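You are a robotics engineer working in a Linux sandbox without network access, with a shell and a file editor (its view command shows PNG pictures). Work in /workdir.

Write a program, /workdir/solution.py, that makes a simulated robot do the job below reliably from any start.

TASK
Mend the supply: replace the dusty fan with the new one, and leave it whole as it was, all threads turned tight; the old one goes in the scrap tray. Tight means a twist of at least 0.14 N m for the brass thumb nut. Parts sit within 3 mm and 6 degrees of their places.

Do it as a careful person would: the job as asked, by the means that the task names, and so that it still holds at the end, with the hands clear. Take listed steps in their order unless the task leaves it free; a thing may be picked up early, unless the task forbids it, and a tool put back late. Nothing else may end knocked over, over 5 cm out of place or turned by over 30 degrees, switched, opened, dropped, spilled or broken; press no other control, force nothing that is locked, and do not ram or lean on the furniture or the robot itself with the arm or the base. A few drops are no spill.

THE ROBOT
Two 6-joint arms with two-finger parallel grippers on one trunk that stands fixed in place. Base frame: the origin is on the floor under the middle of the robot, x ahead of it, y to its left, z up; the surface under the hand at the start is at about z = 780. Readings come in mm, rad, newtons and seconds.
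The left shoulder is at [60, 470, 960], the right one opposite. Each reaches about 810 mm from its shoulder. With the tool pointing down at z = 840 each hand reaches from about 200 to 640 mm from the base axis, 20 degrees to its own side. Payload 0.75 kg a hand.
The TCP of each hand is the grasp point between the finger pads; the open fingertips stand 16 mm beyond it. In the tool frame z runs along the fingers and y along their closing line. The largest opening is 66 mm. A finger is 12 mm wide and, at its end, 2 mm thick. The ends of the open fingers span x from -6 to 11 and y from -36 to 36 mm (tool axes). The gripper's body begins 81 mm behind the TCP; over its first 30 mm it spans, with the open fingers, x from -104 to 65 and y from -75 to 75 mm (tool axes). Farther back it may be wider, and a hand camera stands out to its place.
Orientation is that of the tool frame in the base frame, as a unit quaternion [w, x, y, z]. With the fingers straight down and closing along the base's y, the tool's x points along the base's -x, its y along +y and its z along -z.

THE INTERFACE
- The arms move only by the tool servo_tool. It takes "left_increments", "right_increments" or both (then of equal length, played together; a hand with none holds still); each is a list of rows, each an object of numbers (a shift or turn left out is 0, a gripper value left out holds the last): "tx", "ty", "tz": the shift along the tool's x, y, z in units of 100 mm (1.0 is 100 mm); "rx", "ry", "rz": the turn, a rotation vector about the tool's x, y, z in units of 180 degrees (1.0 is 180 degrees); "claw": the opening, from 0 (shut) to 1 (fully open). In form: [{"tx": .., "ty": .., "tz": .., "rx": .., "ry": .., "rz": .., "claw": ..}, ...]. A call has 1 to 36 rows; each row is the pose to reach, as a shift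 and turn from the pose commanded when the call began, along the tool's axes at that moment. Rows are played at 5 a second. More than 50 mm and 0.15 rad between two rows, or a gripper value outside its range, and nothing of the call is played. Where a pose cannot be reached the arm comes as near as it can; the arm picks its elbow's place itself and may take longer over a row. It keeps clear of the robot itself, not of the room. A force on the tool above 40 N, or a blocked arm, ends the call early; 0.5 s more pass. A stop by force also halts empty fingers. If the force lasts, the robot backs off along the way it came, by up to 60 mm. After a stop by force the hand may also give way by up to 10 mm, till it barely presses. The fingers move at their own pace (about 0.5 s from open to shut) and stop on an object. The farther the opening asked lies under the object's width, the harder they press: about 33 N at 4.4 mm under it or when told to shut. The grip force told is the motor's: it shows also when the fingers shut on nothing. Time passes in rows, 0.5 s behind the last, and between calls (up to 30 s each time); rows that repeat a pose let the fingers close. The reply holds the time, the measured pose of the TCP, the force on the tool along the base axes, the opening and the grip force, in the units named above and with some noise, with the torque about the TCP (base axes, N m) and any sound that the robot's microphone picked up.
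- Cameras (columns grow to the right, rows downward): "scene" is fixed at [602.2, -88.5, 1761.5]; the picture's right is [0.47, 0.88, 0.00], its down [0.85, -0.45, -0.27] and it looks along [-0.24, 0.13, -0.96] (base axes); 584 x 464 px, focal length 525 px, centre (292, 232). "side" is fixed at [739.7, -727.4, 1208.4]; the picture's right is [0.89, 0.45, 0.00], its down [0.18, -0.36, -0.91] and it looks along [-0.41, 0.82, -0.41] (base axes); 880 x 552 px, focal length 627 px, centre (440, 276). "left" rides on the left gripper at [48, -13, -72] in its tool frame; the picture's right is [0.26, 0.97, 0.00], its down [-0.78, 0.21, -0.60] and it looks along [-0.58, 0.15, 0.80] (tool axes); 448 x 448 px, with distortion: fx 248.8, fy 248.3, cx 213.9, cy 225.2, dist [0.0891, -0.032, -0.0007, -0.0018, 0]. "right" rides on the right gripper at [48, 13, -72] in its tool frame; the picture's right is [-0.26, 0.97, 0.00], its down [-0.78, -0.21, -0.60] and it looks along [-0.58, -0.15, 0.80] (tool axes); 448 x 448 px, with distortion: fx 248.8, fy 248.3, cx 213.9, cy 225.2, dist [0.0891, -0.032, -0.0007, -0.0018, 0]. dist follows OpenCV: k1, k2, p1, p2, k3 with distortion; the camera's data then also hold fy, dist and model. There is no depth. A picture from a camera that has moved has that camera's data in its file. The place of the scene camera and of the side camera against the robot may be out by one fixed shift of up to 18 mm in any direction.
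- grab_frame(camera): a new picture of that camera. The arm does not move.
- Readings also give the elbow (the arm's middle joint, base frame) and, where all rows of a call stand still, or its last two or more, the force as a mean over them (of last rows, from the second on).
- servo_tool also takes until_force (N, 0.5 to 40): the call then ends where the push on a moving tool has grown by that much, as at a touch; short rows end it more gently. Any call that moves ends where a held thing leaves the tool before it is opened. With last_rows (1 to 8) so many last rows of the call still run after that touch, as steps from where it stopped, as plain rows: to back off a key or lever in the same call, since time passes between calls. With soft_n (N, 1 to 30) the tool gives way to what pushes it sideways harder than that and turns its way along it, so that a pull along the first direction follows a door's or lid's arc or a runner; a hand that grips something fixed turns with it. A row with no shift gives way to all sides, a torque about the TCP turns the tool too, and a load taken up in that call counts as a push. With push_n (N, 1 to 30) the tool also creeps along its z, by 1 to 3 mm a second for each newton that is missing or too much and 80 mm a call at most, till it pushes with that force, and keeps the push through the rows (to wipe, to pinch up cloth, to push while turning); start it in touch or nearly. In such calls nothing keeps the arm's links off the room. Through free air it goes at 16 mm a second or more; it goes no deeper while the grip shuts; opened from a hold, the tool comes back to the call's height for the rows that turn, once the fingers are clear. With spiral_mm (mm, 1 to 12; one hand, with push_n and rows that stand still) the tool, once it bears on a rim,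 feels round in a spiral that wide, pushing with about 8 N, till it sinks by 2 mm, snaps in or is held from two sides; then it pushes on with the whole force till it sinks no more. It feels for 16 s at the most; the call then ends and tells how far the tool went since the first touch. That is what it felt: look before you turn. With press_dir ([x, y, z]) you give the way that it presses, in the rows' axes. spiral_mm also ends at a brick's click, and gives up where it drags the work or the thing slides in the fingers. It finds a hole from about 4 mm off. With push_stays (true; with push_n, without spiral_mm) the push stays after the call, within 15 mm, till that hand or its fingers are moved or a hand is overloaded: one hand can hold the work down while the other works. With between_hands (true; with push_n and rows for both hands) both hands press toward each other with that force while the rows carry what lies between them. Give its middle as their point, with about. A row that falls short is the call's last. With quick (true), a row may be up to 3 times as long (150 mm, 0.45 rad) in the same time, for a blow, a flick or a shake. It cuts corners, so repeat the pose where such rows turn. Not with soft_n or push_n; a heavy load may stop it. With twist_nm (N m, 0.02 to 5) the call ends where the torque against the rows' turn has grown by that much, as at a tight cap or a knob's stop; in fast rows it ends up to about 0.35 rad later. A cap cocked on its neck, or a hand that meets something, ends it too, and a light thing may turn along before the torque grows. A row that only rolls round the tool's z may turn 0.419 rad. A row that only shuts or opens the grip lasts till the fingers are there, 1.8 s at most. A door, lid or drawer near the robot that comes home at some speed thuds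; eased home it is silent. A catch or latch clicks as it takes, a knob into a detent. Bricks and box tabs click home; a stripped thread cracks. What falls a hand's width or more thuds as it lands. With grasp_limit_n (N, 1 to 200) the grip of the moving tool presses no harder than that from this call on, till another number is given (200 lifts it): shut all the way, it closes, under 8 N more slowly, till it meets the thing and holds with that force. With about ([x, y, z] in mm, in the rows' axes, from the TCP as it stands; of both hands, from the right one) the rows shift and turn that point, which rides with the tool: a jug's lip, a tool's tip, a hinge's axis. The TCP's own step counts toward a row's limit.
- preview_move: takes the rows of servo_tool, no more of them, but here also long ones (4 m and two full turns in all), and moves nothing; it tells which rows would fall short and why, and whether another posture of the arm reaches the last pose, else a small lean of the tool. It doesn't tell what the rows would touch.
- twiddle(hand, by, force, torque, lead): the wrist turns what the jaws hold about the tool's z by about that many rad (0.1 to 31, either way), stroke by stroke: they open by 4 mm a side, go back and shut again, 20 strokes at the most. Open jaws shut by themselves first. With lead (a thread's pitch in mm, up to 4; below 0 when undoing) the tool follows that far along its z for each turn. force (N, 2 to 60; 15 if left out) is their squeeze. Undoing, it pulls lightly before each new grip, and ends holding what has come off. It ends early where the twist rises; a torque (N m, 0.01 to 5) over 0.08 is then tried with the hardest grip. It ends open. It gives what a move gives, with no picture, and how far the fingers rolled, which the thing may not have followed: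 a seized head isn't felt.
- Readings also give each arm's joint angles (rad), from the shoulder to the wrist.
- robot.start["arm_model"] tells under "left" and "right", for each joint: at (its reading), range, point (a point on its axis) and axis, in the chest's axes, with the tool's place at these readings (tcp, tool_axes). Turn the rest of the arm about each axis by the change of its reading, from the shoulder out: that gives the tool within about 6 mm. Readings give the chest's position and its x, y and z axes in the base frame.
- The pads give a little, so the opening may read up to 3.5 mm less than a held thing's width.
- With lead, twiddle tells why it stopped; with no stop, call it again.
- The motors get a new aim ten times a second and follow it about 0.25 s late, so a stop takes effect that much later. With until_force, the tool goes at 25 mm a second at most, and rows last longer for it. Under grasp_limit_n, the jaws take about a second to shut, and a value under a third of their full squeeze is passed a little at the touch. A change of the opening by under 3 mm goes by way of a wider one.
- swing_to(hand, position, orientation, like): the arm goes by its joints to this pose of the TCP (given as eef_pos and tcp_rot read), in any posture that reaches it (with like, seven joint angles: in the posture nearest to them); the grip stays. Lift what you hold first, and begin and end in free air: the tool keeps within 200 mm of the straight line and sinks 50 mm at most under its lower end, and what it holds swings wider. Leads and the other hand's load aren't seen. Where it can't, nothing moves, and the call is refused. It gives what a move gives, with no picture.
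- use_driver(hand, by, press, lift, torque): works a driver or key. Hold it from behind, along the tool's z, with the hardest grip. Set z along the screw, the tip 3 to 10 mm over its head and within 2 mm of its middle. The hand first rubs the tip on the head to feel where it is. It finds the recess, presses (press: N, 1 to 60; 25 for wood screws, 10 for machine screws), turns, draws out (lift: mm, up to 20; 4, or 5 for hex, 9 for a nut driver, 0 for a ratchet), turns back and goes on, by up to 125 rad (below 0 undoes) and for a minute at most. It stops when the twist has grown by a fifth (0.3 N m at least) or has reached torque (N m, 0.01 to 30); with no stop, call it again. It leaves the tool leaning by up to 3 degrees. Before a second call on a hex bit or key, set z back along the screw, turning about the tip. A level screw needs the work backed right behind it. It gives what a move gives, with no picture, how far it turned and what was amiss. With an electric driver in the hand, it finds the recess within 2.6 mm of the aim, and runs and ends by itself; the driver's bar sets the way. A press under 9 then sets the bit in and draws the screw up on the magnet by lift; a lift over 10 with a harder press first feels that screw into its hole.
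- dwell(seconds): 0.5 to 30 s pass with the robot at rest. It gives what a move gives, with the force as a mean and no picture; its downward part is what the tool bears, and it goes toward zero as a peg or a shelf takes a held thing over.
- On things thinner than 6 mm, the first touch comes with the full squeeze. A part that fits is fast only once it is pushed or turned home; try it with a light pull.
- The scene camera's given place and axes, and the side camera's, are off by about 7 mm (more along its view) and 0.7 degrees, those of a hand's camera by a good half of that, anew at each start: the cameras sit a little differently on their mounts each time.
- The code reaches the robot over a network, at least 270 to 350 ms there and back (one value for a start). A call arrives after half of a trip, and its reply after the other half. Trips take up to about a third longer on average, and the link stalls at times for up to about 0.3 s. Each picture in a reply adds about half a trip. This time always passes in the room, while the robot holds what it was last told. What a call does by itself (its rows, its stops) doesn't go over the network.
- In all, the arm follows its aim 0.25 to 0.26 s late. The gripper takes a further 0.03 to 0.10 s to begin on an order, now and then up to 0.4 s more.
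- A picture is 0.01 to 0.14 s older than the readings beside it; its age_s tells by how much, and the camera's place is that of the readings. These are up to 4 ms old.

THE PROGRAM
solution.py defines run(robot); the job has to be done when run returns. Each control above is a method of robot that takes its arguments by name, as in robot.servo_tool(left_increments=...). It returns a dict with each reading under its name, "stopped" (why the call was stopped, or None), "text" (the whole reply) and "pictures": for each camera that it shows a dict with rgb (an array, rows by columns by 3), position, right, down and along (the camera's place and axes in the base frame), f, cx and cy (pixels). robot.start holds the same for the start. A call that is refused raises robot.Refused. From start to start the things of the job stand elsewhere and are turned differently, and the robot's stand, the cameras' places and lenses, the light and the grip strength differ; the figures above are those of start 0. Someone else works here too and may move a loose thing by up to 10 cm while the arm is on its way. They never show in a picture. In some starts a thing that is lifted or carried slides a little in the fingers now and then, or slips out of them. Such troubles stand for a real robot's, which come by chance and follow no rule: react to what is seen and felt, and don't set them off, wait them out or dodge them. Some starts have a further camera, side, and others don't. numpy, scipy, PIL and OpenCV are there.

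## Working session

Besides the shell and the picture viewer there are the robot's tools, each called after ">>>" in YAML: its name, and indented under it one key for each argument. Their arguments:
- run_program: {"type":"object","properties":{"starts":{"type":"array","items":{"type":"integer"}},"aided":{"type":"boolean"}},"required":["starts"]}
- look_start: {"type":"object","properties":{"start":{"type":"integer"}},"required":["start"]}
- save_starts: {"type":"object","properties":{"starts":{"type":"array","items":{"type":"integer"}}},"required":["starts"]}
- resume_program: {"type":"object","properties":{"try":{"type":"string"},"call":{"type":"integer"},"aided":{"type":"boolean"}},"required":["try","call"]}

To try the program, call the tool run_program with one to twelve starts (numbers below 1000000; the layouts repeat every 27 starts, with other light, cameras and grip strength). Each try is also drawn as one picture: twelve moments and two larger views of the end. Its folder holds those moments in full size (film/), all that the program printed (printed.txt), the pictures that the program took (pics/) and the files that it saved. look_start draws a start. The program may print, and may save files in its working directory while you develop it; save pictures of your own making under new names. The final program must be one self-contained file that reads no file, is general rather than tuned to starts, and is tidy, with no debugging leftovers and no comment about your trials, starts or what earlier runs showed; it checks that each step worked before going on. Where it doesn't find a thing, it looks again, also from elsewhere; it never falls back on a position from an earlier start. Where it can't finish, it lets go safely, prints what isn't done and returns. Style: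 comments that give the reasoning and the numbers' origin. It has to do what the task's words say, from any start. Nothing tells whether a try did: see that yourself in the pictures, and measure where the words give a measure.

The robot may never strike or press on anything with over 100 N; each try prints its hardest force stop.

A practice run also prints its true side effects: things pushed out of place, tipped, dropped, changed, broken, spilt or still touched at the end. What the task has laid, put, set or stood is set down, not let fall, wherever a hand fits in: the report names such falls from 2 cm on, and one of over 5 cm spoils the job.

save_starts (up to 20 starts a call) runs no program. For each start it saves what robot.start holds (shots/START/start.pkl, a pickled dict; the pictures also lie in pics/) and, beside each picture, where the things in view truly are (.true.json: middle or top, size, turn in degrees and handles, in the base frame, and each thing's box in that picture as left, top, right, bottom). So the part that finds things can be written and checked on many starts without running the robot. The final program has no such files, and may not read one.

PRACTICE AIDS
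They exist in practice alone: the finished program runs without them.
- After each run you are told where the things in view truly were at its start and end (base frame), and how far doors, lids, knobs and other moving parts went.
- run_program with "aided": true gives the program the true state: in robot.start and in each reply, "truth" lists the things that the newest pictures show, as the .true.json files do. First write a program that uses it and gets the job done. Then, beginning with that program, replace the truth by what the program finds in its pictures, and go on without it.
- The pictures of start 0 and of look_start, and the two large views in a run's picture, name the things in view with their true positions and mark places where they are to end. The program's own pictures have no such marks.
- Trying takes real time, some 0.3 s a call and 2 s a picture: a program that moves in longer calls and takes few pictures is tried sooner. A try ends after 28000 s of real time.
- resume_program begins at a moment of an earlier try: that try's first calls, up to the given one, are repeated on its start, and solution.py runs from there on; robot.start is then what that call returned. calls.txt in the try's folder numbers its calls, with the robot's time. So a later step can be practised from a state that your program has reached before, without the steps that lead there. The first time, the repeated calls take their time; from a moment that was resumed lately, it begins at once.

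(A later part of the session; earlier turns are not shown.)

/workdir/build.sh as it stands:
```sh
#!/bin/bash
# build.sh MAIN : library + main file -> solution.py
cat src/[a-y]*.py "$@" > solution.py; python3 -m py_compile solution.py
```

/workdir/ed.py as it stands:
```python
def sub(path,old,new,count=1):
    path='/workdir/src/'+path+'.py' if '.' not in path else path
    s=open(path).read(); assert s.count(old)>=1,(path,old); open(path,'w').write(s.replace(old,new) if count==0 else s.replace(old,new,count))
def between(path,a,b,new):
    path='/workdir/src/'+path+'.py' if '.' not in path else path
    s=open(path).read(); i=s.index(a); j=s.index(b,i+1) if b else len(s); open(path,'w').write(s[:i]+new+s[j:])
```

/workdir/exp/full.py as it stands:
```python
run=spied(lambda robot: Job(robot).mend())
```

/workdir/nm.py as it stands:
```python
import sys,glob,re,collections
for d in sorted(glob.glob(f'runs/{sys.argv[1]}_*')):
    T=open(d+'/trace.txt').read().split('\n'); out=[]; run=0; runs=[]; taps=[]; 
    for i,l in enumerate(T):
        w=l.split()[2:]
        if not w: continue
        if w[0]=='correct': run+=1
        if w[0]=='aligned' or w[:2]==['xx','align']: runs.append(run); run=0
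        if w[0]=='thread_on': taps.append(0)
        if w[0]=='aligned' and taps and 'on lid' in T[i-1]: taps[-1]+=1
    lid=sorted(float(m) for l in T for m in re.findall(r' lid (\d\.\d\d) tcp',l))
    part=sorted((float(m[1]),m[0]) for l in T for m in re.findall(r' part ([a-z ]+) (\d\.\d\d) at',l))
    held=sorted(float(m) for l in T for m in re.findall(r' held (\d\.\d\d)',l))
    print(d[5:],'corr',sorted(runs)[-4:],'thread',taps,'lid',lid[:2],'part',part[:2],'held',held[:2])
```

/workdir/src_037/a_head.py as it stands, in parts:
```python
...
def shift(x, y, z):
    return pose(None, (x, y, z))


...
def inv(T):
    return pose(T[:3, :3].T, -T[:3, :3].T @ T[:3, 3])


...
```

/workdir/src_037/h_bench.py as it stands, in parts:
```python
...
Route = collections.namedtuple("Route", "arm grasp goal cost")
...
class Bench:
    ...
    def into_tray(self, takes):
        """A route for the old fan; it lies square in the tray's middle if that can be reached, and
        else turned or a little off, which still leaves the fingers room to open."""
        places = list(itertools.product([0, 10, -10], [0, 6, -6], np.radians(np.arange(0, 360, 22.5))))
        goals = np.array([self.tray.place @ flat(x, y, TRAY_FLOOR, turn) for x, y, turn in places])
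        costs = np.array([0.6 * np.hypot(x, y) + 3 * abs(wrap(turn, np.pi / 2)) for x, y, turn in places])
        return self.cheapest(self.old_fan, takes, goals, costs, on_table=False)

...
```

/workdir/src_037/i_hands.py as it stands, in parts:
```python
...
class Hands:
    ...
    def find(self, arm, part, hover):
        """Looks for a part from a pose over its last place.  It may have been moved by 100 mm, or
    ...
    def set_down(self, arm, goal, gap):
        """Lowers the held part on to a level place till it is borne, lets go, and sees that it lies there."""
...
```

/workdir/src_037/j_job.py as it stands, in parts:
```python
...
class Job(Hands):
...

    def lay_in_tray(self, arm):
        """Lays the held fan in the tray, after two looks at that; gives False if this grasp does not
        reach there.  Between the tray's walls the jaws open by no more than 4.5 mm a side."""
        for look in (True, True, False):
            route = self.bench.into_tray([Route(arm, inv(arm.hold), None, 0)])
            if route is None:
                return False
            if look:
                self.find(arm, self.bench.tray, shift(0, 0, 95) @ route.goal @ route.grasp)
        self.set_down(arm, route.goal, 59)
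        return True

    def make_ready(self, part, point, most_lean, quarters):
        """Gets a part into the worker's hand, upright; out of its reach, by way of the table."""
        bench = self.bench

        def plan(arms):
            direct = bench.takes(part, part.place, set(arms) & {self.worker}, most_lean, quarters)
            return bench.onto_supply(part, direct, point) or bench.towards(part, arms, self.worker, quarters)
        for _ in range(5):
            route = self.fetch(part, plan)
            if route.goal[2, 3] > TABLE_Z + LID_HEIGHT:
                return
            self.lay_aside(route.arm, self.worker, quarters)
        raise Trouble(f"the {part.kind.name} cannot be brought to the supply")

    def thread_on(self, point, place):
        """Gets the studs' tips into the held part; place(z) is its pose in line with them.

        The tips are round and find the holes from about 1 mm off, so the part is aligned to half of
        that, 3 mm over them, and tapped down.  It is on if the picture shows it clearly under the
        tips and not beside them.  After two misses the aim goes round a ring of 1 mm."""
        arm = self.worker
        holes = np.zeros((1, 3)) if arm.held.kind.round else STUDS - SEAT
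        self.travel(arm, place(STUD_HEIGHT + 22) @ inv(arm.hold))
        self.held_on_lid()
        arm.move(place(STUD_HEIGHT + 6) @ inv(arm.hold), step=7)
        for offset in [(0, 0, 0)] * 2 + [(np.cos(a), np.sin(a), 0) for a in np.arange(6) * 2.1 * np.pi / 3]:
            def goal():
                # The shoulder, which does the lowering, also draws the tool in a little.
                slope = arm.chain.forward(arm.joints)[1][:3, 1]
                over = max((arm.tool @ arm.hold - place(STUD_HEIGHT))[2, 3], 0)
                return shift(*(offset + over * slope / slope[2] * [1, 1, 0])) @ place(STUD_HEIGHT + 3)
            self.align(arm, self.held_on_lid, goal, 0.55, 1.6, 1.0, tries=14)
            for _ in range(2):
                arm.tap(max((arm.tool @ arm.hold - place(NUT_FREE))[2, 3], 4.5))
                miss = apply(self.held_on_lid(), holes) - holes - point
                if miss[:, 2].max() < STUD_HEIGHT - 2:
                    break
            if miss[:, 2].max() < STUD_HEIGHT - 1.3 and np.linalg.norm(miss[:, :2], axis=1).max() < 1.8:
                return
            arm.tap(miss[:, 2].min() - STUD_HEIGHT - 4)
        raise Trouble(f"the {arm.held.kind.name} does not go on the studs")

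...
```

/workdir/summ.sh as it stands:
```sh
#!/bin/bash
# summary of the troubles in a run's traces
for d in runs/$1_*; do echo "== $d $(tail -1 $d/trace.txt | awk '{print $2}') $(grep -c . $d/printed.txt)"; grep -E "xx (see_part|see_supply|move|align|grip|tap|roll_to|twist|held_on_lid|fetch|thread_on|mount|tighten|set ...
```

View /workdir/v/m.png

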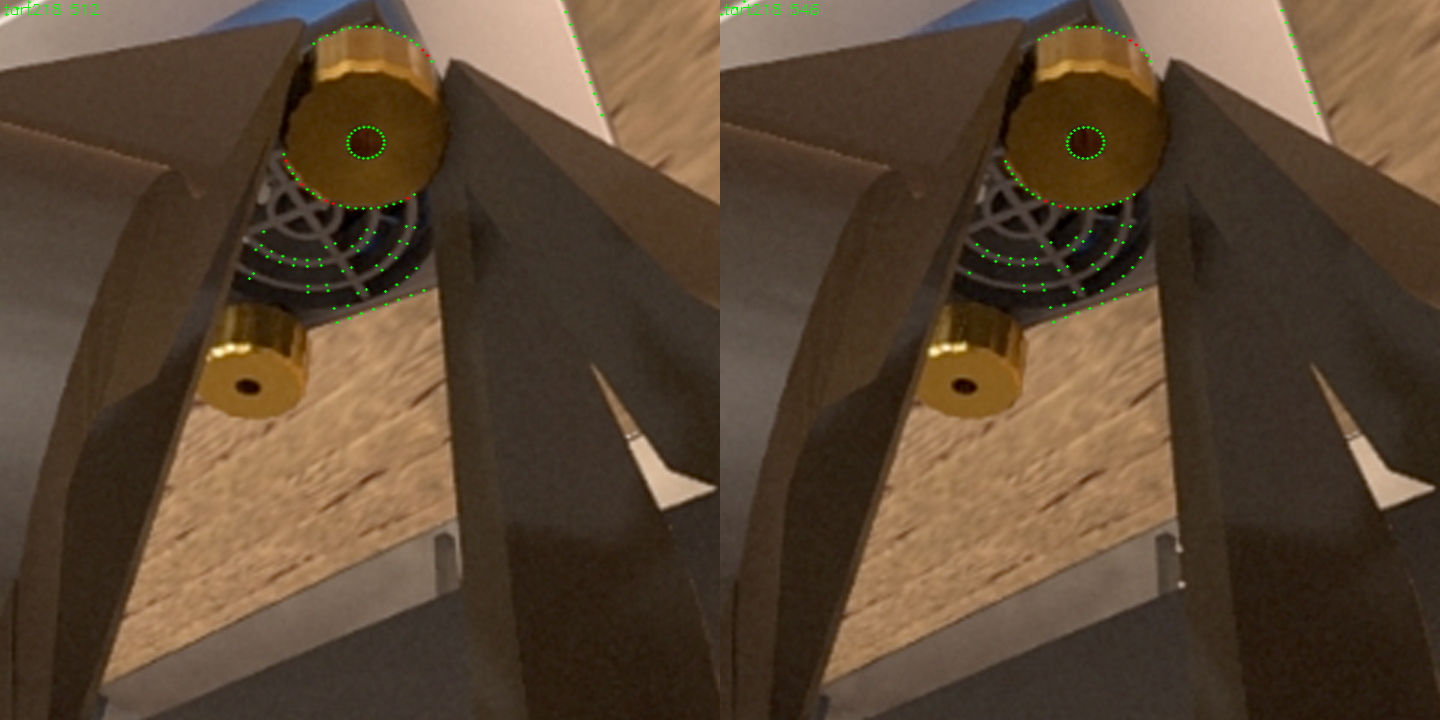

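```bash
cd /workdir && python3 - <<'EOF'
from ed import *
sub('j_job','''[(np.cos(a), np.sin(a), 0) for a in np.arange(6) * 2.1 * np.pi / 3]:''','''[(np.cos(a), np.sin(a), 0) for a in np.radians([0, 120, 240, 60, 180, 300])]:''')
EOF
awk 'length>120' src/*.py; cat src/b_edges.py src/g_0kin.py src/z_run.py
```

```text
# ---------------------------------------------------------------------------------------------
# Pictures, and fitting the known edges of a thing to them
# ---------------------------------------------------------------------------------------------

def shades(rgb):
    """Colours without their brightness, so that shadows do not count.  The 0.05 calms the grain in the dark."""
    return rgb / (rgb.sum(-1, keepdims=True) + 0.05)


class View:
    """One picture with its lens, and the camera's pose as the robot gives it."""

    def __init__(self, picture):
        self.rgb = np.asarray(picture["rgb"], np.float32) / 255
        self.height, self.width = self.rgb.shape[:2]
        self.f = np.array([picture["f"], picture.get("fy") or picture["f"]], float)
        self.centre = np.array([picture["cx"], picture["cy"]], float) - 0.5     # counted from a pixel's middle
        dist = picture.get("dist")
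        self.dist = np.zeros(5) if dist is None else np.asarray(dist, float)
        u, _, vt = np.linalg.svd(np.stack([picture[k] for k in ("right", "down", "along")], 1))
        self.given = pose(u @ vt, picture["position"])

    def project(self, points):
        """Pixels of points given in the camera's frame; far outside for what cannot be seen."""
        z = points[..., 2]
        x, y = points[..., 0] / np.maximum(z, 1), points[..., 1] / np.maximum(z, 1)
        k1, k2, p1, p2, k3 = self.dist
        r2 = np.minimum(x * x + y * y, 2.2)     # the lens formula folds back beyond the picture
        gain = 1 + r2 * (k1 + r2 * (k2 + r2 * k3))
        return self.centre + self.f * np.stack([x * gain + 2 * p1 * x * y + p2 * (r2 + 2 * x * x),
                                                y * gain + 2 * p2 * x * y + p1 * (r2 + 2 * y * y)], -1)

    def inside(self, pixels, margin=1.0):
        return np.all((pixels >= margin) & (pixels <= [self.width - 1 - margin, self.height - 1 - margin]), -1)

    def shows(self, pixels, hidden, margin=1.0):
        """Which pixels lie in the picture and not under the mask hidden, if there is one."""
        free = True if hidden is None else self.sample(pixels, hidden.astype(np.float32)) < 0.01
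        return self.inside(pixels, margin) & free

    def sample(self, pixels, image=None):
        """Colours at an array of pixels whose last axis is (column, row)."""
        image = self.rgb if image is None else image
        grid = np.clip(pixels, -1e4, 1e4).astype(np.float32).reshape(pixels.shape[0], -1, 2)
        values = cv2.remap(image, grid, None, cv2.INTER_LINEAR, borderMode=cv2.BORDER_REPLICATE)
        return values.reshape(pixels.shape[:-1] + image.shape[2:])

    def mask(self, solids):
        """The pixels covered by convex solids, each given by points in the camera's frame."""
        covered = np.zeros((self.height, self.width), np.uint8)
        for points in solids:
            hull = cv2.convexHull(np.clip(self.project(points), -3000, 3000).round().astype(np.int32))
            cv2.fillConvexPoly(covered, hull, 1)
        return covered


# How the colour changes across an edge, towards its normal, as weights of red, green and blue.
ANY = np.zeros(3)
LIGHTER = np.ones(3) / np.sqrt(3)
BLUER = unit([-1, 0, 1])
REDDER = unit([0.5, -1, 0])


class Edges:
    """Points on a thing's edges.  Each has the edge's direction, its normal, its contrast, and the
    mm by which the picture's edge may differ from it (rough)."""

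    def __init__(self):
        self.points, self.along, self.across, self.contrast = (np.zeros((0, 3)) for _ in range(4))
        self.group, self.rough = np.zeros(0, "U8"), np.zeros(0)

    def add(self, group, points, along, across, contrast, rough=0.0):
        for name, new in (("points", points), ("along", along), ("across", across), ("contrast", contrast)):
            setattr(self, name, np.vstack([getattr(self, name), np.broadcast_to(new, points.shape)]))
        self.group = np.append(self.group, [group] * len(points))
        self.rough = np.append(self.rough, np.broadcast_to(rough, len(points)))
        return self

    def line(self, group, a, b, across, contrast, step, rough=0.0):
        a, b = np.asarray(a, float), np.asarray(b, float)
        count = max(1, round(norm(b - a) / step))
        part = (np.arange(count)[:, None] + 0.5) / count
        return self.add(group, a + part * (b - a), unit(b - a), across, contrast, rough)

    def circle(self, group, centre, radius, contrast, count, rough=0.3):
        angle = (np.arange(count) + 0.5) * 2 * np.pi / count
        out = np.stack([np.cos(angle), np.sin(angle), 0 * angle], 1)
        return self.add(group, centre + radius * out, np.cross([0, 0, 1], out), out, contrast, rough)

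    def rectangle(self, group, centre, half_x, half_y, contrast, step, corner):
        """Four sides that leave out so many mm at each corner, where they are rounded."""
        x, y = np.eye(3)[:2]
        for out, along, far, half in ((x, y, half_x, half_y), (y, x, half_y, half_x)):
            for side in (-1, 1):
                middle = centre + side * far * out
                self.line(group, middle - (half - corner) * along, middle + (half - corner) * along,
                          side * out, contrast, step, 0.3)
        return self

    def where(self, keep):
        part = Edges()
        for name in vars(part):
            setattr(part, name, getattr(self, name)[keep])
        return part

    def joined(self, other, T, group):
        """These edges with those of another thing that lies at T."""
        R = T[:3, :3].T
        return self.where(slice(None)).add(group, apply(T, other.points), other.along @ R, other.across @ R,
                                           other.contrast, other.rough)

    def in_picture(self, view, T):
        """Pixels and unit normals in the picture, for the thing at T in the camera's frame."""
        points = apply(T, self.points)
        pixels = view.project(points)
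        along = unit(view.project(points + 0.1 * self.along @ T[:3, :3].T) - pixels)
        across = view.project(points + 0.1 * self.across @ T[:3, :3].T) - pixels
        normals = along[:, ::-1] * [1, -1]
        return pixels, normals * np.where(np.sum(normals * across, 1) < 0, -1, 1)[:, None]

    def visible(self, view, T, hidden=None):
        return self.where(view.shows(view.project(apply(T, self.points)), hidden, 3))


def edge_strength(view, edges, pixels, normals, offsets):
    """How well the picture shows each edge, at some offsets (px) along the edge's normal.

    The step in colour is taken over 1.5 px, about the lenses' blur, as a mean over 3 px of the edge."""
    along = normals[:, ::-1] * [1, -1]
    grid = (pixels[:, None, None, None] + offsets[:, None, None, None] * normals[:, None, None, None]
            + np.array([-0.75, 0.75])[:, None, None] * normals[:, None, None, None]
            + np.array([-1.0, 0, 1])[:, None] * along[:, None, None, None])
    colours = view.sample(grid)
    step = colours[:, :, 1].mean(2) - colours[:, :, 0].mean(2)
    drift = colours[:, :, :, 2].mean(2) - colours[:, :, :, 0].mean(2)
    signed = np.einsum("nsc,nc->ns", step, edges.contrast)
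    strength = np.where(edges.contrast.any(1)[:, None], signed, np.linalg.norm(step, axis=2))
    # An edge that runs across the expected one, such as the wood's grain, counts for less.
    return strength - 0.5 * np.linalg.norm(drift, axis=2), strength


def match_edges(view, edges, T, reach, least=0.02):
    """For each point the best edge within reach (px): its pixel, the normal, and if there is one.

    A step under least is the camera's grain.  A parabola through the peak places the edge between pixels."""
    pixels, normals = edges.in_picture(view, T)
    reach = np.broadcast_to(reach, len(pixels))[:, None]
    most = int(2 * reach.max()) + 1
    offsets = np.arange(-most, most + 1) / 2
    quality, strength = edge_strength(view, edges, pixels, normals, offsets)
    before, middle, after = strength[:, :-2], strength[:, 1:-1], strength[:, 2:]
    peaks = (middle >= before) & (middle > after) & (quality[:, 1:-1] > least) & (np.abs(offsets[1:-1]) <= reach)
    score = np.where(peaks, quality[:, 1:-1] / (1 + (offsets[1:-1] / reach) ** 2), 0)
    best = score.argmax(1)
    a, b, c = (v[np.arange(len(best)), best] for v in (before, middle, after))
    offset = offsets[1:-1][best] + 0.25 * (a - c) / np.minimum(a - 2 * b + c, -1e-6)
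    return pixels + offset[:, None] * normals, normals, score.max(1) > 0


class Fit:
    """A fitted pose in the camera's frame, with what speaks for it."""

    def __init__(self, T, edges, agrees):
        self.T, self.edges, self.agrees = T, edges, agrees
        self.score = 0.0        # from 0 to 1; set by whoever knows which edges matter
        self.count = int(agrees.sum())

    def marks(self):
        """For each group of edges that shows, the part of its points that lie on an edge in the picture."""
        groups = {group: self.agrees[self.edges.group == group] for group in np.unique(self.edges.group)}
        return {group: float(agrees.mean()) for group, agrees in groups.items() if len(agrees) >= 5}


def fit_edges(view, edges, T, sigma, hidden=None, reaches=(4, 3, 2, 1.5), prior=None):
    """Moves the pose T till the edges lie on those in the picture.

    sigma (six numbers, mm and degrees, in the thing's own axes) is how far the pose may be from
    the prior; it holds the directions that the visible edges leave open.  The edges are sought
    anew within each of the reaches (px), and four Gauss-Newton steps follow each time."""
    prior = T if prior is None else prior
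    weight = 1 / (np.asarray(sigma, float) * [1, 1, 1, np.pi / 180, np.pi / 180, np.pi / 180]) ** 2
    nudges = [from_small(v) for v in np.eye(6) * 1e-4]
    for reach in reaches:
        seen = edges.visible(view, T, hidden)
        if len(seen.points) < 8:
            return Fit(T, seen, np.zeros(len(seen.points), bool))
        rough = seen.rough * view.f[0] / np.maximum(apply(T, seen.points)[:, 2], 50)
        targets, normals, found = match_edges(view, seen, T, reach + rough)

        def misses(candidate):
            return np.sum((view.project(apply(candidate, seen.points)) - targets) * normals, 1)

        for _ in range(4):
            miss = misses(T)
            slopes = np.stack([misses(T @ nudge) - miss for nudge in nudges], 1) / 1e-4
            # Neighbouring points share their errors, so each counts as good to 1 px at best.
            trust = found / (1 + (miss / (0.3 * reach + rough / 2)) ** 2) / (1 + 3 * rough ** 2)
            information = slopes.T @ (trust[:, None] * slopes) + np.diag(weight)
            T = T @ from_small(-np.linalg.solve(information,
                                                slopes.T @ (trust * miss) + weight * small(inv(prior) @ T)))
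    # A sharp edge is placed to about 0.3 px, so one that is 0.7 px off is another edge.
    return Fit(T, seen, found & (np.abs(misses(T)) < np.hypot(0.7, 1.4 * rough)))


class Chart:
    """A picture redrawn on a plane, for a coarse search: there a thing keeps its shape as it moves."""

    def __init__(self, view, plane, half, hidden=None):
        self.plane, self.eye = plane, inv(plane)[:3, 3]
        self.step = 1.4 * norm(self.eye) / view.f[0]        # mm for a cell, a little over a pixel
        self.middle = int(half / self.step)
        x, y = np.meshgrid(*[np.arange(-self.middle, self.middle + 1) * self.step] * 2)
        pixels = view.project(apply(plane, np.stack([x, y, 0 * x], -1)))
        self.rgb = view.sample(pixels, cv2.GaussianBlur(view.rgb, (0, 0), 0.7))
        self.seen = view.shows(pixels, hidden)
        self.slopes = [cv2.Sobel(self.rgb, cv2.CV_32F, *d, scale=1 / 8) for d in ((1, 0), (0, 1))]
        self.votes = {}

    def cells(self, points):
        """Where points in the plane's frame appear in the chart (column, row)."""
        seen_at = self.eye + (points - self.eye) * (self.eye[2] / (self.eye[2] - points[..., 2:]))
        return seen_at[..., :2] / self.step + self.middle

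    def votes_for(self, direction, contrast):
        """From 0 to 1 for each cell: is there an edge with this normal (in 16ths of a turn) near by?"""
        key = (direction, *contrast)
        if key not in self.votes:
            c, s = np.float32([np.cos(direction * np.pi / 8), np.sin(direction * np.pi / 8)])
            across = c * self.slopes[0] + s * self.slopes[1]
            along = np.linalg.norm(s * self.slopes[0] - c * self.slopes[1], axis=2)
            strength = across @ contrast.astype(np.float32) if contrast.any() else np.linalg.norm(across, axis=2)
            # Beyond the grain (0.025) a strong edge has no more say than a faint one.
            votes = np.clip((strength - along) / (np.abs(strength) + 0.025), 0, 1) * self.seen
            self.votes[key] = (votes + cv2.dilate(votes, np.ones((3, 3)))) / 2
        return self.votes[key]

    def search(self, edges, poses, reach, count=1):
        """Slides the thing from each pose by up to reach (mm) in the plane; the best places first.
        Places within 4 cells of each other lead to the same fit, and count as one."""
        reach, found = int(reach / self.step), []
        for T in poses:
            local = inv(self.plane) @ T
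            points = apply(local, edges.points)
            cells = self.cells(points)
            along, across = (self.cells(points + 0.1 * d @ local[:3, :3].T) - cells
                             for d in (edges.along, edges.across))
            normals = along[:, ::-1] * [1, -1]
            normals *= np.sign(np.sum(normals * across, 1))[:, None]
            directions = np.round(np.arctan2(normals[:, 1], normals[:, 0]) * 8 / np.pi).astype(int) % 16
            total = np.zeros((2 * reach + 1,) * 2, np.float32)
            for (u, v), direction, contrast in zip(cells.round().astype(int), directions, edges.contrast):
                if reach <= min(u, v) and max(u, v) <= 2 * self.middle - reach:
                    total += self.votes_for(direction, contrast)[v - reach:v + reach + 1, u - reach:u + reach + 1]
            scale = self.step * (1 - points[:, 2].mean() / self.eye[2])
            for _ in range(count):
                v, u = np.unravel_index(total.argmax(), total.shape)
                found.append((total[v, u], self.plane @ shift((u - reach) * scale, (v - reach) * scale, 0) @ local))
                cv2.circle(total, (int(u), int(v)), 4, 0, -1)
        found.sort(key=lambda pair: -pair[0])
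        distinct = []
        for _, T in found:
            if all(norm(T[:3, 3] - other[:3, 3]) > 4 * self.step for other in distinct):
                distinct.append(T)
        return distinct[:count]

# ---------------------------------------------------------------------------------------------
# The arm's kinematics
# ---------------------------------------------------------------------------------------------

class Chain:
    """Forward and inverse kinematics of one arm, from the model that the robot gives.

    The six joints are the waist, the shoulder, the elbow, the forearm's roll, the wrist's pitch and
    the hand's roll; the model's seventh has no axis."""

    def __init__(self, model, chest):
        self.used = [i for i, axis in enumerate(model["axis"]) if norm(axis) > 0.5]
        self.at = np.array(model["at"])[self.used]
        self.range = np.array(model["range"])[self.used]
        self.points = apply(chest, np.array(model["point"])[self.used])
        self.axes = unit(np.array(model["axis"])[self.used] @ chest[:3, :3].T)
        u, _, vt = np.linalg.svd(np.array(model["tool_axes"]).T)
        self.tool = chest @ pose(u @ vt, model["tcp"])
        self.shoulder = self.points[1]
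        self.span = norm(self.points[2] - self.points[1]) + norm(self.points[4] - self.points[2])
        upper, fore = self.points[2] - self.points[1], self.points[4] - self.points[2]
        self.straight = self.at[2] - np.arccos(unit(upper) @ unit(fore))    # the elbow's reading then
        self.hand_length = norm(self.tool[:3, 3] - self.points[4])

    def forward(self, q):
        """The tool's pose and the Jacobian (shift and turn in base axes for each joint)."""
        T, points, axes = np.eye(4), [], []
        for angle, point, axis in zip(q - self.at, self.points, self.axes):
            points.append(apply(T, point))
            axes.append(T[:3, :3] @ axis)
            R = rot(axis * angle)
            T = T @ pose(R, point - R @ point)
        T = T @ self.tool
        return T, np.hstack([np.cross(axes, T[:3, 3] - points), axes]).T

    def inverse(self, T, q):
        """The joint angles next to q that give the pose T (whatever their ranges), or None."""
        q = np.array(q, float)
        for _ in range(40):
            now, jacobian = self.forward(q)
            error = difference(T, now)
            if norm(error[:3]) < 0.005 and norm(error[3:]) < 2e-5:
                return q
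            step = np.linalg.lstsq(jacobian, error, rcond=None)[0]
            q += step * min(1, 0.3 / np.abs(step).max())        # a longer step may end in another posture
        return None

    def facing(self, T):
        """Joint angles to start from for the pose T: the waist and the hand are turned towards it."""
        def bearing(v):
            return np.arctan2(v[1], v[0])
        q = self.at.copy()
        turn = wrap(bearing(self.wrist(T) - self.shoulder) - bearing(self.wrist(self.tool) - self.shoulder))
        q[0] += turn * self.axes[0, 2]
        q[5] += wrap(yaw_of(T) - yaw_of(self.tool) - turn) * self.axes[5, 2]
        return q

    def wrist(self, T):
        return T[:3, 3] - self.hand_length * T[:3, 2]

    def slack(self, T):
        """By how many mm the arm could still stretch with the tool at T."""
        return self.span - norm(self.wrist(T) - self.shoulder)



def run(robot):
    Job(robot).mend()
```

```bash
cd /workdir && python3 - <<'EOF'
from ed import *
between('j_job','    def lay_in_tray(self, arm):','    def make_ready','''    def lay_in_tray(self, arm):
        """Lays the held fan in the tray; gives False if this grasp does not reach there.  The tray is
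        looked at twice before, and again afterwards, so that to_do can tell if the fan lies in it.
        Between the tray's walls the jaws open by no more than 4.5 mm a side."""
        for look in (True, True, False):
            route = self.bench.into_tray([Route(arm, inv(arm.hold), None, 0)])
            if route is None:
                return False
            hover = shift(0, 0, 95) @ route.goal @ route.grasp
            if look:
                self.find(arm, self.bench.tray, hover)
        self.set_down(arm, route.goal, 59)
        self.find(arm, self.bench.tray, hover)
        return True

''')
EOF
awk 'length>120' src/*.py; ./build.sh exp/spy.py exp/full.py
```

```text
(no output)
```

>>> run_program:
  starts: [223,224,225,226,227,228,229,230,231,232,233,234]

```text
start 223: the program ran to its end; ended at 1034 s after 570 calls; force stops 0; side effects: none; picture: runs/039_start223/film.png
truly, at the start (base frame, mm): power supply middle [433.0, 80.0, 822.0], turned -95.0 degrees; new fan middle [541.0, 27.0, 790.0], turned 2.0 degrees; fan guard middle [431.0, 55.0, 853.0], turned -95.0 degrees; brass thumb nut middle [413.0, 77.0, 864.0], turned -95.0 degrees; brass thumb nut middle [449.0, 33.0, 864.0], turned -95.0 degrees; dusty fan middle [431.0, 55.0, 840.0], turned -95.0 degrees; scrap top [515.0, -147.0, 784.0], turned -107.0 degrees; scrap tray middle [515.0, -147.0, 794.0], turned -107.0 degrees
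truly, at the end (base frame, mm): power supply middle [421.0, 85.0, 822.0], turned -95.0 degrees; new fan middle [419.0, 60.0, 840.0], turned -95.0 degrees; fan guard middle [418.0, 59.0, 853.0], turned -95.0 degrees; brass thumb nut middle [401.0, 81.0, 864.0], turned 36.0 degrees; brass thumb nut middle [437.0, 38.0, 864.0], turned -71.0 degrees; dusty fan middle [516.0, -151.0, 794.0], turned 72.0 degrees; scrap top [515.0, -147.0, 784.0], turned -107.0 degrees; scrap tray middle [515.0, -147.0, 794.0], turned -107.0 degrees
truly, parts that move: test key slides from 0 (shut) to 2 (open) mm: -0 at the start, -0 to -0 on the way, -0 at the end; node 4 power button slides from 0 (shut) to 1 (open) mm: -0 at the start, -0 to -0 on the way, -0 at the end
The supply is mended.

start 224: the program ran to its end; ended at 1078 s after 651 calls; force stops 0; side effects: none; picture: runs/039_start224/film.png
truly, at the start (base frame, mm): power supply middle [476.0, -70.0, 822.0], turned -112.0 degrees; new fan middle [541.0, 159.0, 790.0], turned -41.0 degrees; fan guard middle [467.0, -93.0, 853.0], turned -112.0 degrees; brass thumb nut middle [456.0, -67.0, 864.0], turned -112.0 degrees; brass thumb nut middle [478.0, -119.0, 864.0], turned -112.0 degrees; dusty fan middle [467.0, -93.0, 840.0], turned -112.0 degrees; scrap top [504.0, -255.0, 784.0], turned -73.0 degrees; scrap tray middle [504.0, -255.0, 794.0], turned -73.0 degrees
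truly, at the end (base frame, mm): power supply middle [468.0, -82.0, 822.0], turned -111.0 degrees; new fan middle [458.0, -105.0, 840.0], turned -111.0 degrees; fan guard middle [458.0, -105.0, 853.0], turned -111.0 degrees; brass thumb nut middle [448.0, -80.0, 864.0], turned 118.0 degrees; brass thumb nut middle [471.0, -131.0, 864.0], turned 94.0 degrees; dusty fan middle [502.0, -256.0, 794.0], turned -162.0 degrees; scrap top [504.0, -255.0, 784.0], turned -73.0 degrees; scrap tray middle [504.0, -255.0, 794.0], turned -73.0 degrees
truly, parts that move: node 4 power button slides from 0 (shut) to 1 (open) mm: -0 at the start, -0 to -0 on the way, -0 at the end
Trouble at 'put on the near nut': the thumb nut is not to be seen.
The supply is mended.

start 225: the program ran to its end; ended at 961 s after 513 calls; force stops 0; side effects: none; picture: runs/039_start225/film.png
truly, at the start (base frame, mm): power supply middle [422.0, 131.0, 822.0], turned -102.0 degrees; new fan middle [536.0, -27.0, 790.0], turned -114.0 degrees; fan guard middle [416.0, 107.0, 853.0], turned -102.0 degrees; brass thumb nut middle [401.0, 131.0, 864.0], turned -102.0 degrees; brass thumb nut middle [432.0, 83.0, 864.0], turned -102.0 degrees; dusty fan middle [416.0, 107.0, 840.0], turned -102.0 degrees; scrap top [405.0, -165.0, 784.0], turned -57.0 degrees; scrap tray middle [405.0, -165.0, 794.0], turned -57.0 degrees
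truly, at the end (base frame, mm): power supply middle [418.0, 132.0, 822.0], turned -105.0 degrees; new fan middle [412.0, 107.0, 840.0], turned -105.0 degrees; fan guard middle [413.0, 107.0, 853.0], turned -105.0 degrees; brass thumb nut middle [398.0, 132.0, 864.0], turned 35.0 degrees; brass thumb nut middle [426.0, 83.0, 864.0], turned -75.0 degrees; dusty fan middle [404.0, -167.0, 794.0], turned 123.0 degrees; scrap top [405.0, -165.0, 784.0], turned -57.0 degrees; scrap tray middle [405.0, -165.0, 794.0], turned -57.0 degrees
truly, parts that move: test key slides from 0 (shut) to 2 (open) mm: -0 at the start, -0 to -0 on the way, -0 at the end; node 4 power button slides from 0 (shut) to 1 (open) mm: -0 at the start, -0 to -0 on the way, -0 at the end
Trouble at 'mount the new fan': the new fan is not to be seen.
The supply is mended.

start 226: the program ran to its end; ended at 991 s after 534 calls; force stops 0; side effects: none; picture: runs/039_start226/film.png
truly, at the start (base frame, mm): power supply middle [349.0, -3.0, 822.0], turned -119.0 degrees; new fan middle [474.0, 136.0, 790.0], turned -46.0 degrees; fan guard middle [337.0, -25.0, 853.0], turned -119.0 degrees; brass thumb nut middle [329.0, 2.0, 864.0], turned -119.0 degrees; brass thumb nut middle [345.0, -52.0, 864.0], turned -119.0 degrees; dusty fan middle [337.0, -25.0, 840.0], turned -119.0 degrees; scrap top [375.0, -220.0, 784.0], turned -96.0 degrees; scrap tray middle [375.0, -220.0, 794.0], turned -96.0 degrees
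truly, at the end (base frame, mm): power supply middle [346.0, -8.0, 822.0], turned -117.0 degrees; new fan middle [335.0, -30.0, 840.0], turned -118.0 degrees; fan guard middle [335.0, -30.0, 853.0], turned -118.0 degrees; brass thumb nut middle [326.0, -4.0, 864.0], turned 109.0 degrees; brass thumb nut middle [343.0, -58.0, 864.0], turned -37.0 degrees; dusty fan middle [376.0, -222.0, 794.0], turned 84.0 degrees; scrap top [375.0, -220.0, 784.0], turned -96.0 degrees; scrap tray middle [375.0, -220.0, 794.0], turned -96.0 degrees
truly, parts that move: test key slides from 0 (shut) to 2 (open) mm: -0 at the start, -0 to -0 on the way, -0 at the end
The supply is mended.

start 227: the program ran to its end; ended at 891 s after 473 calls; force stops 0; side effects: none; picture: runs/039_start227/film.png
truly, at the start (base frame, mm): power supply middle [396.0, -65.0, 822.0], turned -63.0 degrees; new fan middle [527.0, 62.0, 790.0], turned 103.0 degrees; fan guard middle [408.0, -87.0, 853.0], turned -63.0 degrees; brass thumb nut middle [381.0, -78.0, 864.0], turned -63.0 degrees; brass thumb nut middle [434.0, -96.0, 864.0], turned -63.0 degrees; dusty fan middle [408.0, -87.0, 840.0], turned -63.0 degrees; scrap top [376.0, -247.0, 784.0], turned -89.0 degrees; scrap tray middle [376.0, -247.0, 794.0], turned -89.0 degrees
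truly, at the end (base frame, mm): power supply middle [395.0, -66.0, 822.0], turned -65.0 degrees; new fan middle [406.0, -88.0, 840.0], turned -65.0 degrees; fan guard middle [406.0, -89.0, 853.0], turned -65.0 degrees; brass thumb nut middle [379.0, -79.0, 864.0], turned 145.0 degrees; brass thumb nut middle [432.0, -99.0, 864.0], turned 73.0 degrees; dusty fan middle [374.0, -247.0, 794.0], turned 91.0 degrees; scrap top [376.0, -247.0, 784.0], turned -89.0 degrees; scrap tray middle [376.0, -247.0, 794.0], turned -89.0 degrees
truly, parts that move: test key slides from 0 (shut) to 2 (open) mm: -0 at the start, -0 to -0 on the way, -0 at the end
The supply is mended.

start 228: the program ran to its end; ended at 1051 s after 579 calls; force stops 0; side effects: none; picture: runs/039_start228/film.png
truly, at the start (base frame, mm): power supply middle [437.0, 83.0, 822.0], turned -133.0 degrees; new fan middle [353.0, -91.0, 790.0], turned -50.0 degrees; fan guard middle [420.0, 65.0, 853.0], turned -133.0 degrees; brass thumb nut middle [419.0, 93.0, 864.0], turned -133.0 degrees; brass thumb nut middle [422.0, 36.0, 864.0], turned -133.0 degrees; dusty fan middle [420.0, 65.0, 840.0], turned -133.0 degrees; scrap top [425.0, -257.0, 784.0], turned -65.0 degrees; scrap tray middle [425.0, -257.0, 794.0], turned -65.0 degrees
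truly, at the end (base frame, mm): power supply middle [430.0, 86.0, 822.0], turned -135.0 degrees; new fan middle [414.0, 68.0, 840.0], turned -135.0 degrees; fan guard middle [413.0, 68.0, 853.0], turned -135.0 degrees; brass thumb nut middle [413.0, 97.0, 864.0], turned 93.0 degrees; brass thumb nut middle [413.0, 40.0, 864.0], turned -20.0 degrees; dusty fan middle [424.0, -259.0, 794.0], turned 115.0 degrees; scrap top [425.0, -257.0, 784.0], turned -65.0 degrees; scrap tray middle [425.0, -257.0, 794.0], turned -65.0 degrees
The supply is mended.

start 229: the program ran to its end; ended at 1021 s after 510 calls; force stops 0; side effects: none; picture: runs/039_start229/film.png
truly, at the start (base frame, mm): power supply middle [329.0, -46.0, 822.0], turned -119.0 degrees; new fan middle [520.0, 168.0, 790.0], turned -30.0 degrees; fan guard middle [317.0, -68.0, 853.0], turned -119.0 degrees; brass thumb nut middle [309.0, -41.0, 864.0], turned -119.0 degrees; brass thumb nut middle [324.0, -95.0, 864.0], turned -119.0 degrees; dusty fan middle [317.0, -68.0, 840.0], turned -119.0 degrees; scrap top [516.0, -75.0, 784.0], turned -48.0 degrees; scrap tray middle [516.0, -75.0, 794.0], turned -48.0 degrees
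truly, at the end (base frame, mm): power supply middle [323.0, -50.0, 822.0], turned -117.0 degrees; new fan middle [312.0, -73.0, 840.0], turned -117.0 degrees; fan guard middle [313.0, -72.0, 853.0], turned -117.0 degrees; brass thumb nut middle [303.0, -45.0, 864.0], turned 110.0 degrees; brass thumb nut middle [321.0, -99.0, 864.0], turned -168.0 degrees; dusty fan middle [517.0, -73.0, 794.0], turned -48.0 degrees; scrap top [516.0, -75.0, 784.0], turned -48.0 degrees
truly, parts that move: test key slides from 0 (shut) to 2 (open) mm: -0 at the start, -0 to -0 on the way, -0 at the end
Trouble at 'mount the new fan': the new fan is not to be seen.
The supply is mended.

start 230: the program ran to its end; ended at 1130 s after 646 calls; force stops 0; side effects: none; picture: runs/039_start230/film.png
truly, at the start (base frame, mm): power supply middle [421.0, -10.0, 822.0], turned -66.0 degrees; new fan middle [440.0, 197.0, 790.0], turned 109.0 degrees; fan guard middle [431.0, -33.0, 853.0], turned -66.0 degrees; brass thumb nut middle [405.0, -23.0, 864.0], turned -66.0 degrees; brass thumb nut middle [458.0, -43.0, 864.0], turned -66.0 degrees; dusty fan middle [431.0, -33.0, 840.0], turned -66.0 degrees; scrap top [390.0, -239.0, 784.0], turned -127.0 degrees; scrap tray middle [390.0, -239.0, 794.0], turned -127.0 degrees
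truly, at the end (base frame, mm): power supply middle [411.0, -22.0, 822.0], turned -65.0 degrees; new fan middle [422.0, -45.0, 840.0], turned -65.0 degrees; fan guard middle [422.0, -45.0, 853.0], turned -65.0 degrees; brass thumb nut middle [395.0, -35.0, 864.0], turned 150.0 degrees; brass thumb nut middle [449.0, -54.0, 864.0], turned 86.0 degrees; dusty fan middle [390.0, -240.0, 794.0], turned 52.0 degrees; scrap top [390.0, -238.0, 784.0], turned -127.0 degrees; scrap tray middle [390.0, -238.0, 794.0], turned -127.0 degrees
truly, parts that move: test key slides from 0 (shut) to 2 (open) mm: -0 at the start, -0 to -0 on the way, -0 at the end
Trouble at 'put on the far nut': the thumb nut slipped out of the right hand.
The supply is mended.

start 231: the program ran to its end; ended at 950 s after 493 calls; force stops 0; side effects: none; picture: runs/039_start231/film.png
truly, at the start (base frame, mm): power supply middle [382.0, -55.0, 822.0], turned -14.0 degrees; new fan middle [327.0, 103.0, 790.0], turned 166.0 degrees; fan guard middle [406.0, -61.0, 853.0], turned -14.0 degrees; brass thumb nut middle [382.0, -76.0, 864.0], turned -14.0 degrees; brass thumb nut middle [431.0, -46.0, 864.0], turned -14.0 degrees; dusty fan middle [406.0, -61.0, 840.0], turned -14.0 degrees; scrap top [355.0, -258.0, 784.0], turned -105.0 degrees; scrap tray middle [355.0, -258.0, 794.0], turned -105.0 degrees
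truly, at the end (base frame, mm): power supply middle [381.0, -70.0, 822.0], turned -24.0 degrees; new fan middle [403.0, -79.0, 840.0], turned -24.0 degrees; fan guard middle [403.0, -80.0, 853.0], turned -24.0 degrees; brass thumb nut middle [377.0, -90.0, 864.0], turned -90.0 degrees; brass thumb nut middle [430.0, -70.0, 864.0], turned 102.0 degrees; dusty fan middle [353.0, -258.0, 794.0], turned 76.0 degrees; scrap top [355.0, -258.0, 784.0], turned -105.0 degrees; scrap tray middle [355.0, -258.0, 794.0], turned -105.0 degrees
The supply is mended.

start 232: the program ran to its end; ended at 1013 s after 535 calls; force stops 0; side effects: none; picture: runs/039_start232/film.png
truly, at the start (base frame, mm): power supply middle [441.0, 69.0, 822.0], turned -171.0 degrees; new fan middle [557.0, -38.0, 790.0], turned -12.0 degrees; fan guard middle [416.0, 64.0, 853.0], turned -171.0 degrees; brass thumb nut middle [432.0, 87.0, 864.0], turned -171.0 degrees; brass thumb nut middle [400.0, 41.0, 864.0], turned -171.0 degrees; dusty fan middle [416.0, 64.0, 840.0], turned -171.0 degrees; scrap top [494.0, -187.0, 784.0], turned 34.0 degrees; scrap tray middle [494.0, -187.0, 794.0], turned 34.0 degrees
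truly, at the end (base frame, mm): power supply middle [436.0, 73.0, 822.0], turned -174.0 degrees; new fan middle [411.0, 71.0, 840.0], turned -173.0 degrees; fan guard middle [411.0, 71.0, 853.0], turned -173.0 degrees; brass thumb nut middle [429.0, 93.0, 864.0], turned -45.0 degrees; brass thumb nut middle [393.0, 49.0, 864.0], turned -33.0 degrees; dusty fan middle [494.0, -187.0, 794.0], turned 34.0 degrees; scrap top [494.0, -187.0, 784.0], turned 34.0 degrees; scrap tray middle [494.0, -187.0, 794.0], turned 34.0 degrees
truly, parts that move: test key slides from 0 (shut) to 2 (open) mm: -0 at the start, -0 to -0 on the way, -0 at the end; node 4 power button slides from 0 (shut) to 1 (open) mm: -0 at the start, -0 to -0 on the way, -0 at the end
Trouble at 'put on the far nut': the thumb nut is not to be seen.
The supply is mended.

start 233: the program ran to its end; ended at 1064 s after 586 calls; force stops 0; side effects: none; picture: runs/039_start233/film.png
truly, at the start (base frame, mm): power supply middle [498.0, -120.0, 822.0], turned -137.0 degrees; new fan middle [498.0, 56.0, 790.0], turned -30.0 degrees; fan guard middle [479.0, -138.0, 853.0], turned -137.0 degrees; brass thumb nut middle [480.0, -109.0, 864.0], turned -137.0 degrees; brass thumb nut middle [479.0, -166.0, 864.0], turned -137.0 degrees; dusty fan middle [479.0, -138.0, 840.0], turned -137.0 degrees; scrap top [429.0, -316.0, 784.0], turned -95.0 degrees; scrap tray middle [429.0, -316.0, 794.0], turned -95.0 degrees
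truly, at the end (base frame, mm): power supply middle [489.0, -126.0, 822.0], turned -135.0 degrees; new fan middle [471.0, -144.0, 840.0], turned -135.0 degrees; fan guard middle [470.0, -144.0, 853.0], turned -135.0 degrees; brass thumb nut middle [471.0, -116.0, 864.0], turned 96.0 degrees; brass thumb nut middle [471.0, -172.0, 864.0], turned 92.0 degrees; dusty fan middle [426.0, -315.0, 794.0], turned 86.0 degrees; scrap top [429.0, -316.0, 784.0], turned -95.0 degrees; scrap tray middle [429.0, -316.0, 794.0], turned -95.0 degrees
truly, parts that move: test key slides from 0 (shut) to 2 (open) mm: -0 at the start, -0 to -0 on the way, -0 at the end
Trouble at 'take off the guard': the guard slipped out of the right hand.
The supply is mended.

start 234: the program ran to its end; ended at 902 s after 465 calls; force stops 0; side effects: none; picture: runs/039_start234/film.png
truly, at the start (base frame, mm): power supply middle [377.0, -158.0, 822.0], turned -21.0 degrees; new fan middle [516.0, -30.0, 790.0], turned -113.0 degrees; fan guard middle [401.0, -167.0, 853.0], turned -21.0 degrees; brass thumb nut middle [375.0, -178.0, 864.0], turned -21.0 degrees; brass thumb nut middle [427.0, -156.0, 864.0], turned -21.0 degrees; dusty fan middle [401.0, -167.0, 840.0], turned -21.0 degrees; scrap top [393.0, -346.0, 784.0], turned -61.0 degrees; scrap tray middle [393.0, -346.0, 794.0], turned -61.0 degrees
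truly, at the end (base frame, mm): power supply middle [379.0, -159.0, 822.0], turned -23.0 degrees; new fan middle [402.0, -168.0, 840.0], turned -22.0 degrees; fan guard middle [402.0, -168.0, 853.0], turned -23.0 degrees; brass thumb nut middle [376.0, -180.0, 864.0], turned -162.0 degrees; brass thumb nut middle [428.0, -158.0, 864.0], turned 122.0 degrees; dusty fan middle [391.0, -345.0, 794.0], turned -151.0 degrees; scrap top [394.0, -346.0, 784.0], turned -61.0 degrees; scrap tray middle [394.0, -346.0, 794.0], turned -61.0 degrees; black charger middle [440.0, 765.0, 794.0], turned -75.0 degrees; router power plug middle [722.0, 459.0, 813.0], turned -92.0 degrees
truly, parts that move: test key slides from 0 (shut) to 2 (open) mm: -0 at the start, -0 to -0 on the way, -0 at the end
Trouble at 'take off the guard': the guard slipped out of the right hand.
The supply is mended.
```

```bash
cd /workdir && cp -r src src_039; ./summ.sh 039 12 | grep -v "xx align\|xx fetch\|xx mount" && python3 nm.py 039 | cut -c1-90; for d in runs/039_*; do grep "part scrap tray" $d/trace.txt | sed 's/   */ /g' | awk '{printf "%s %s%s %s | ", $6,$8,$9,$10}'; echo; done
```

```text
== runs/039_start223 1033.4 1
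== runs/039_start224 1077.5 2
 350 591.8 xx see_part the thumb nut is not to be seen
== runs/039_start225 961.0 2
 218 418.8 xx see_part the new fan is not to be seen
== runs/039_start226 991.0 1
== runs/039_start227 891.2 1
== runs/039_start228 1050.8 1
== runs/039_start229 1020.3 2
 208 432.9 xx see_part the new fan is not to be seen
== runs/039_start230 1130.3 2
 492 842.9 xx move the thumb nut slipped out of the right hand
== runs/039_start231 949.9 1
== runs/039_start232 1013.2 2
 407 752.0 xx see_part the thumb nut is not to be seen
== runs/039_start233 1063.5 2
 140 289.9 xx move the guard slipped out of the right hand
 140 289.9 xx set_down the guard slipped out of the right hand
 440 786.6 xx see_part the thumb nut is not to be seen
== runs/039_start234 902.1 2
 129 277.0 xx move the guard slipped out of the right hand
 129 277.0 xx set_down the guard slipped out of the right hand
039_start223 corr [3, 4, 5, 6] thread [1, 1, 1, 2] lid [0.86, 0.9] part [(0.82, 'thumb nut
039_start224 corr [6, 7, 7, 9] thread [1, 1, 2, 3] lid [0.88, 0.9] part [(0.88, 'thumb nut
039_start225 corr [2, 3, 3, 4] thread [1, 1, 1, 1] lid [0.88, 0.9] part [(0.21, 'dusty fan
039_start226 corr [3, 3, 5, 10] thread [1, 1, 1, 1] lid [0.88, 0.91] part [(0.81, 'new fan
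039_start227 corr [3, 3, 3, 4] thread [1, 1, 1, 1] lid [0.88, 0.9] part [(0.81, 'thumb nut
039_start228 corr [5, 7, 7, 8] thread [1, 1, 1, 1] lid [0.91, 0.92] part [(0.81, 'guard'),
039_start229 corr [2, 2, 3, 4] thread [1, 1, 1, 1] lid [0.88, 0.89] part [(0.8, 'scrap tra
039_start230 corr [5, 6, 7, 10] thread [2, 2, 3, 1] lid [0.85, 0.9] part [(0.84, 'thumb nu
039_start231 corr [3, 3, 4, 5] thread [1, 1, 1, 1] lid [0.84, 0.86] part [(0.82, 'thumb nu
039_start232 corr [4, 4, 6, 7] thread [1, 1, 1, 1] lid [0.86, 0.86] part [(0.81, 'thumb nu
039_start233 corr [5, 5, 6, 6] thread [1, 1, 4, 2] lid [0.89, 0.9] part [(0.44, 'thumb nut
039_start234 corr [2, 2, 2, 3] thread [1, 1, 1, 1] lid [0.81, 0.82] part [(0.81, 'guard'),
1.00 [515.5 -143.3 | 1.00 [514.7 -142.5 | 0.93 [512.9 -142.9 | 
1.00 [501.7 -255. | 1.00 [501.8 -255. | 0.98 [503.3 -256. | 
0.96 [397.6 -150.4 | 0.97 [404.3 -161.6 | 0.98 [405.3 -162.3 | 
1.00 [376. -222.2 | 1.00 [376.7 -221.5 | 0.97 [378.3 -222. | 
1.00 [376.1 -249.8 | 1.00 [375.9 -250. | 1.00 [377.5 -249. | 
0.97 [424. -260.7 | 1.00 [424. -260.8 | 1.00 [425.9 -261.2 | 
0.93 [519.-79.3 780. | 0.97 [518.9-80.2 780. | 0.80 [520.8-79.3 780. | 
0.97 [392. -240.6 | 1.00 [392.3 -240.6 | 1.00 [393. -240.9 | 
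1.00 [353.7 -256.7 | 0.98 [353.9 -257.1 | 0.97 [355.1 -256.6 | 
0.97 [495.1 -186.4 | 0.97 [495.8 -184. | 0.97 [496.4 -184.9 | 
1.00 [427.7 -314.8 | 1.00 [427.9 -315.3 | 0.97 [429.1 -313.4 | 
0.86 [394. -349.8 | 1.00 [392.5 -346.7 | 0.97 [393.3 -347.4 | 
```

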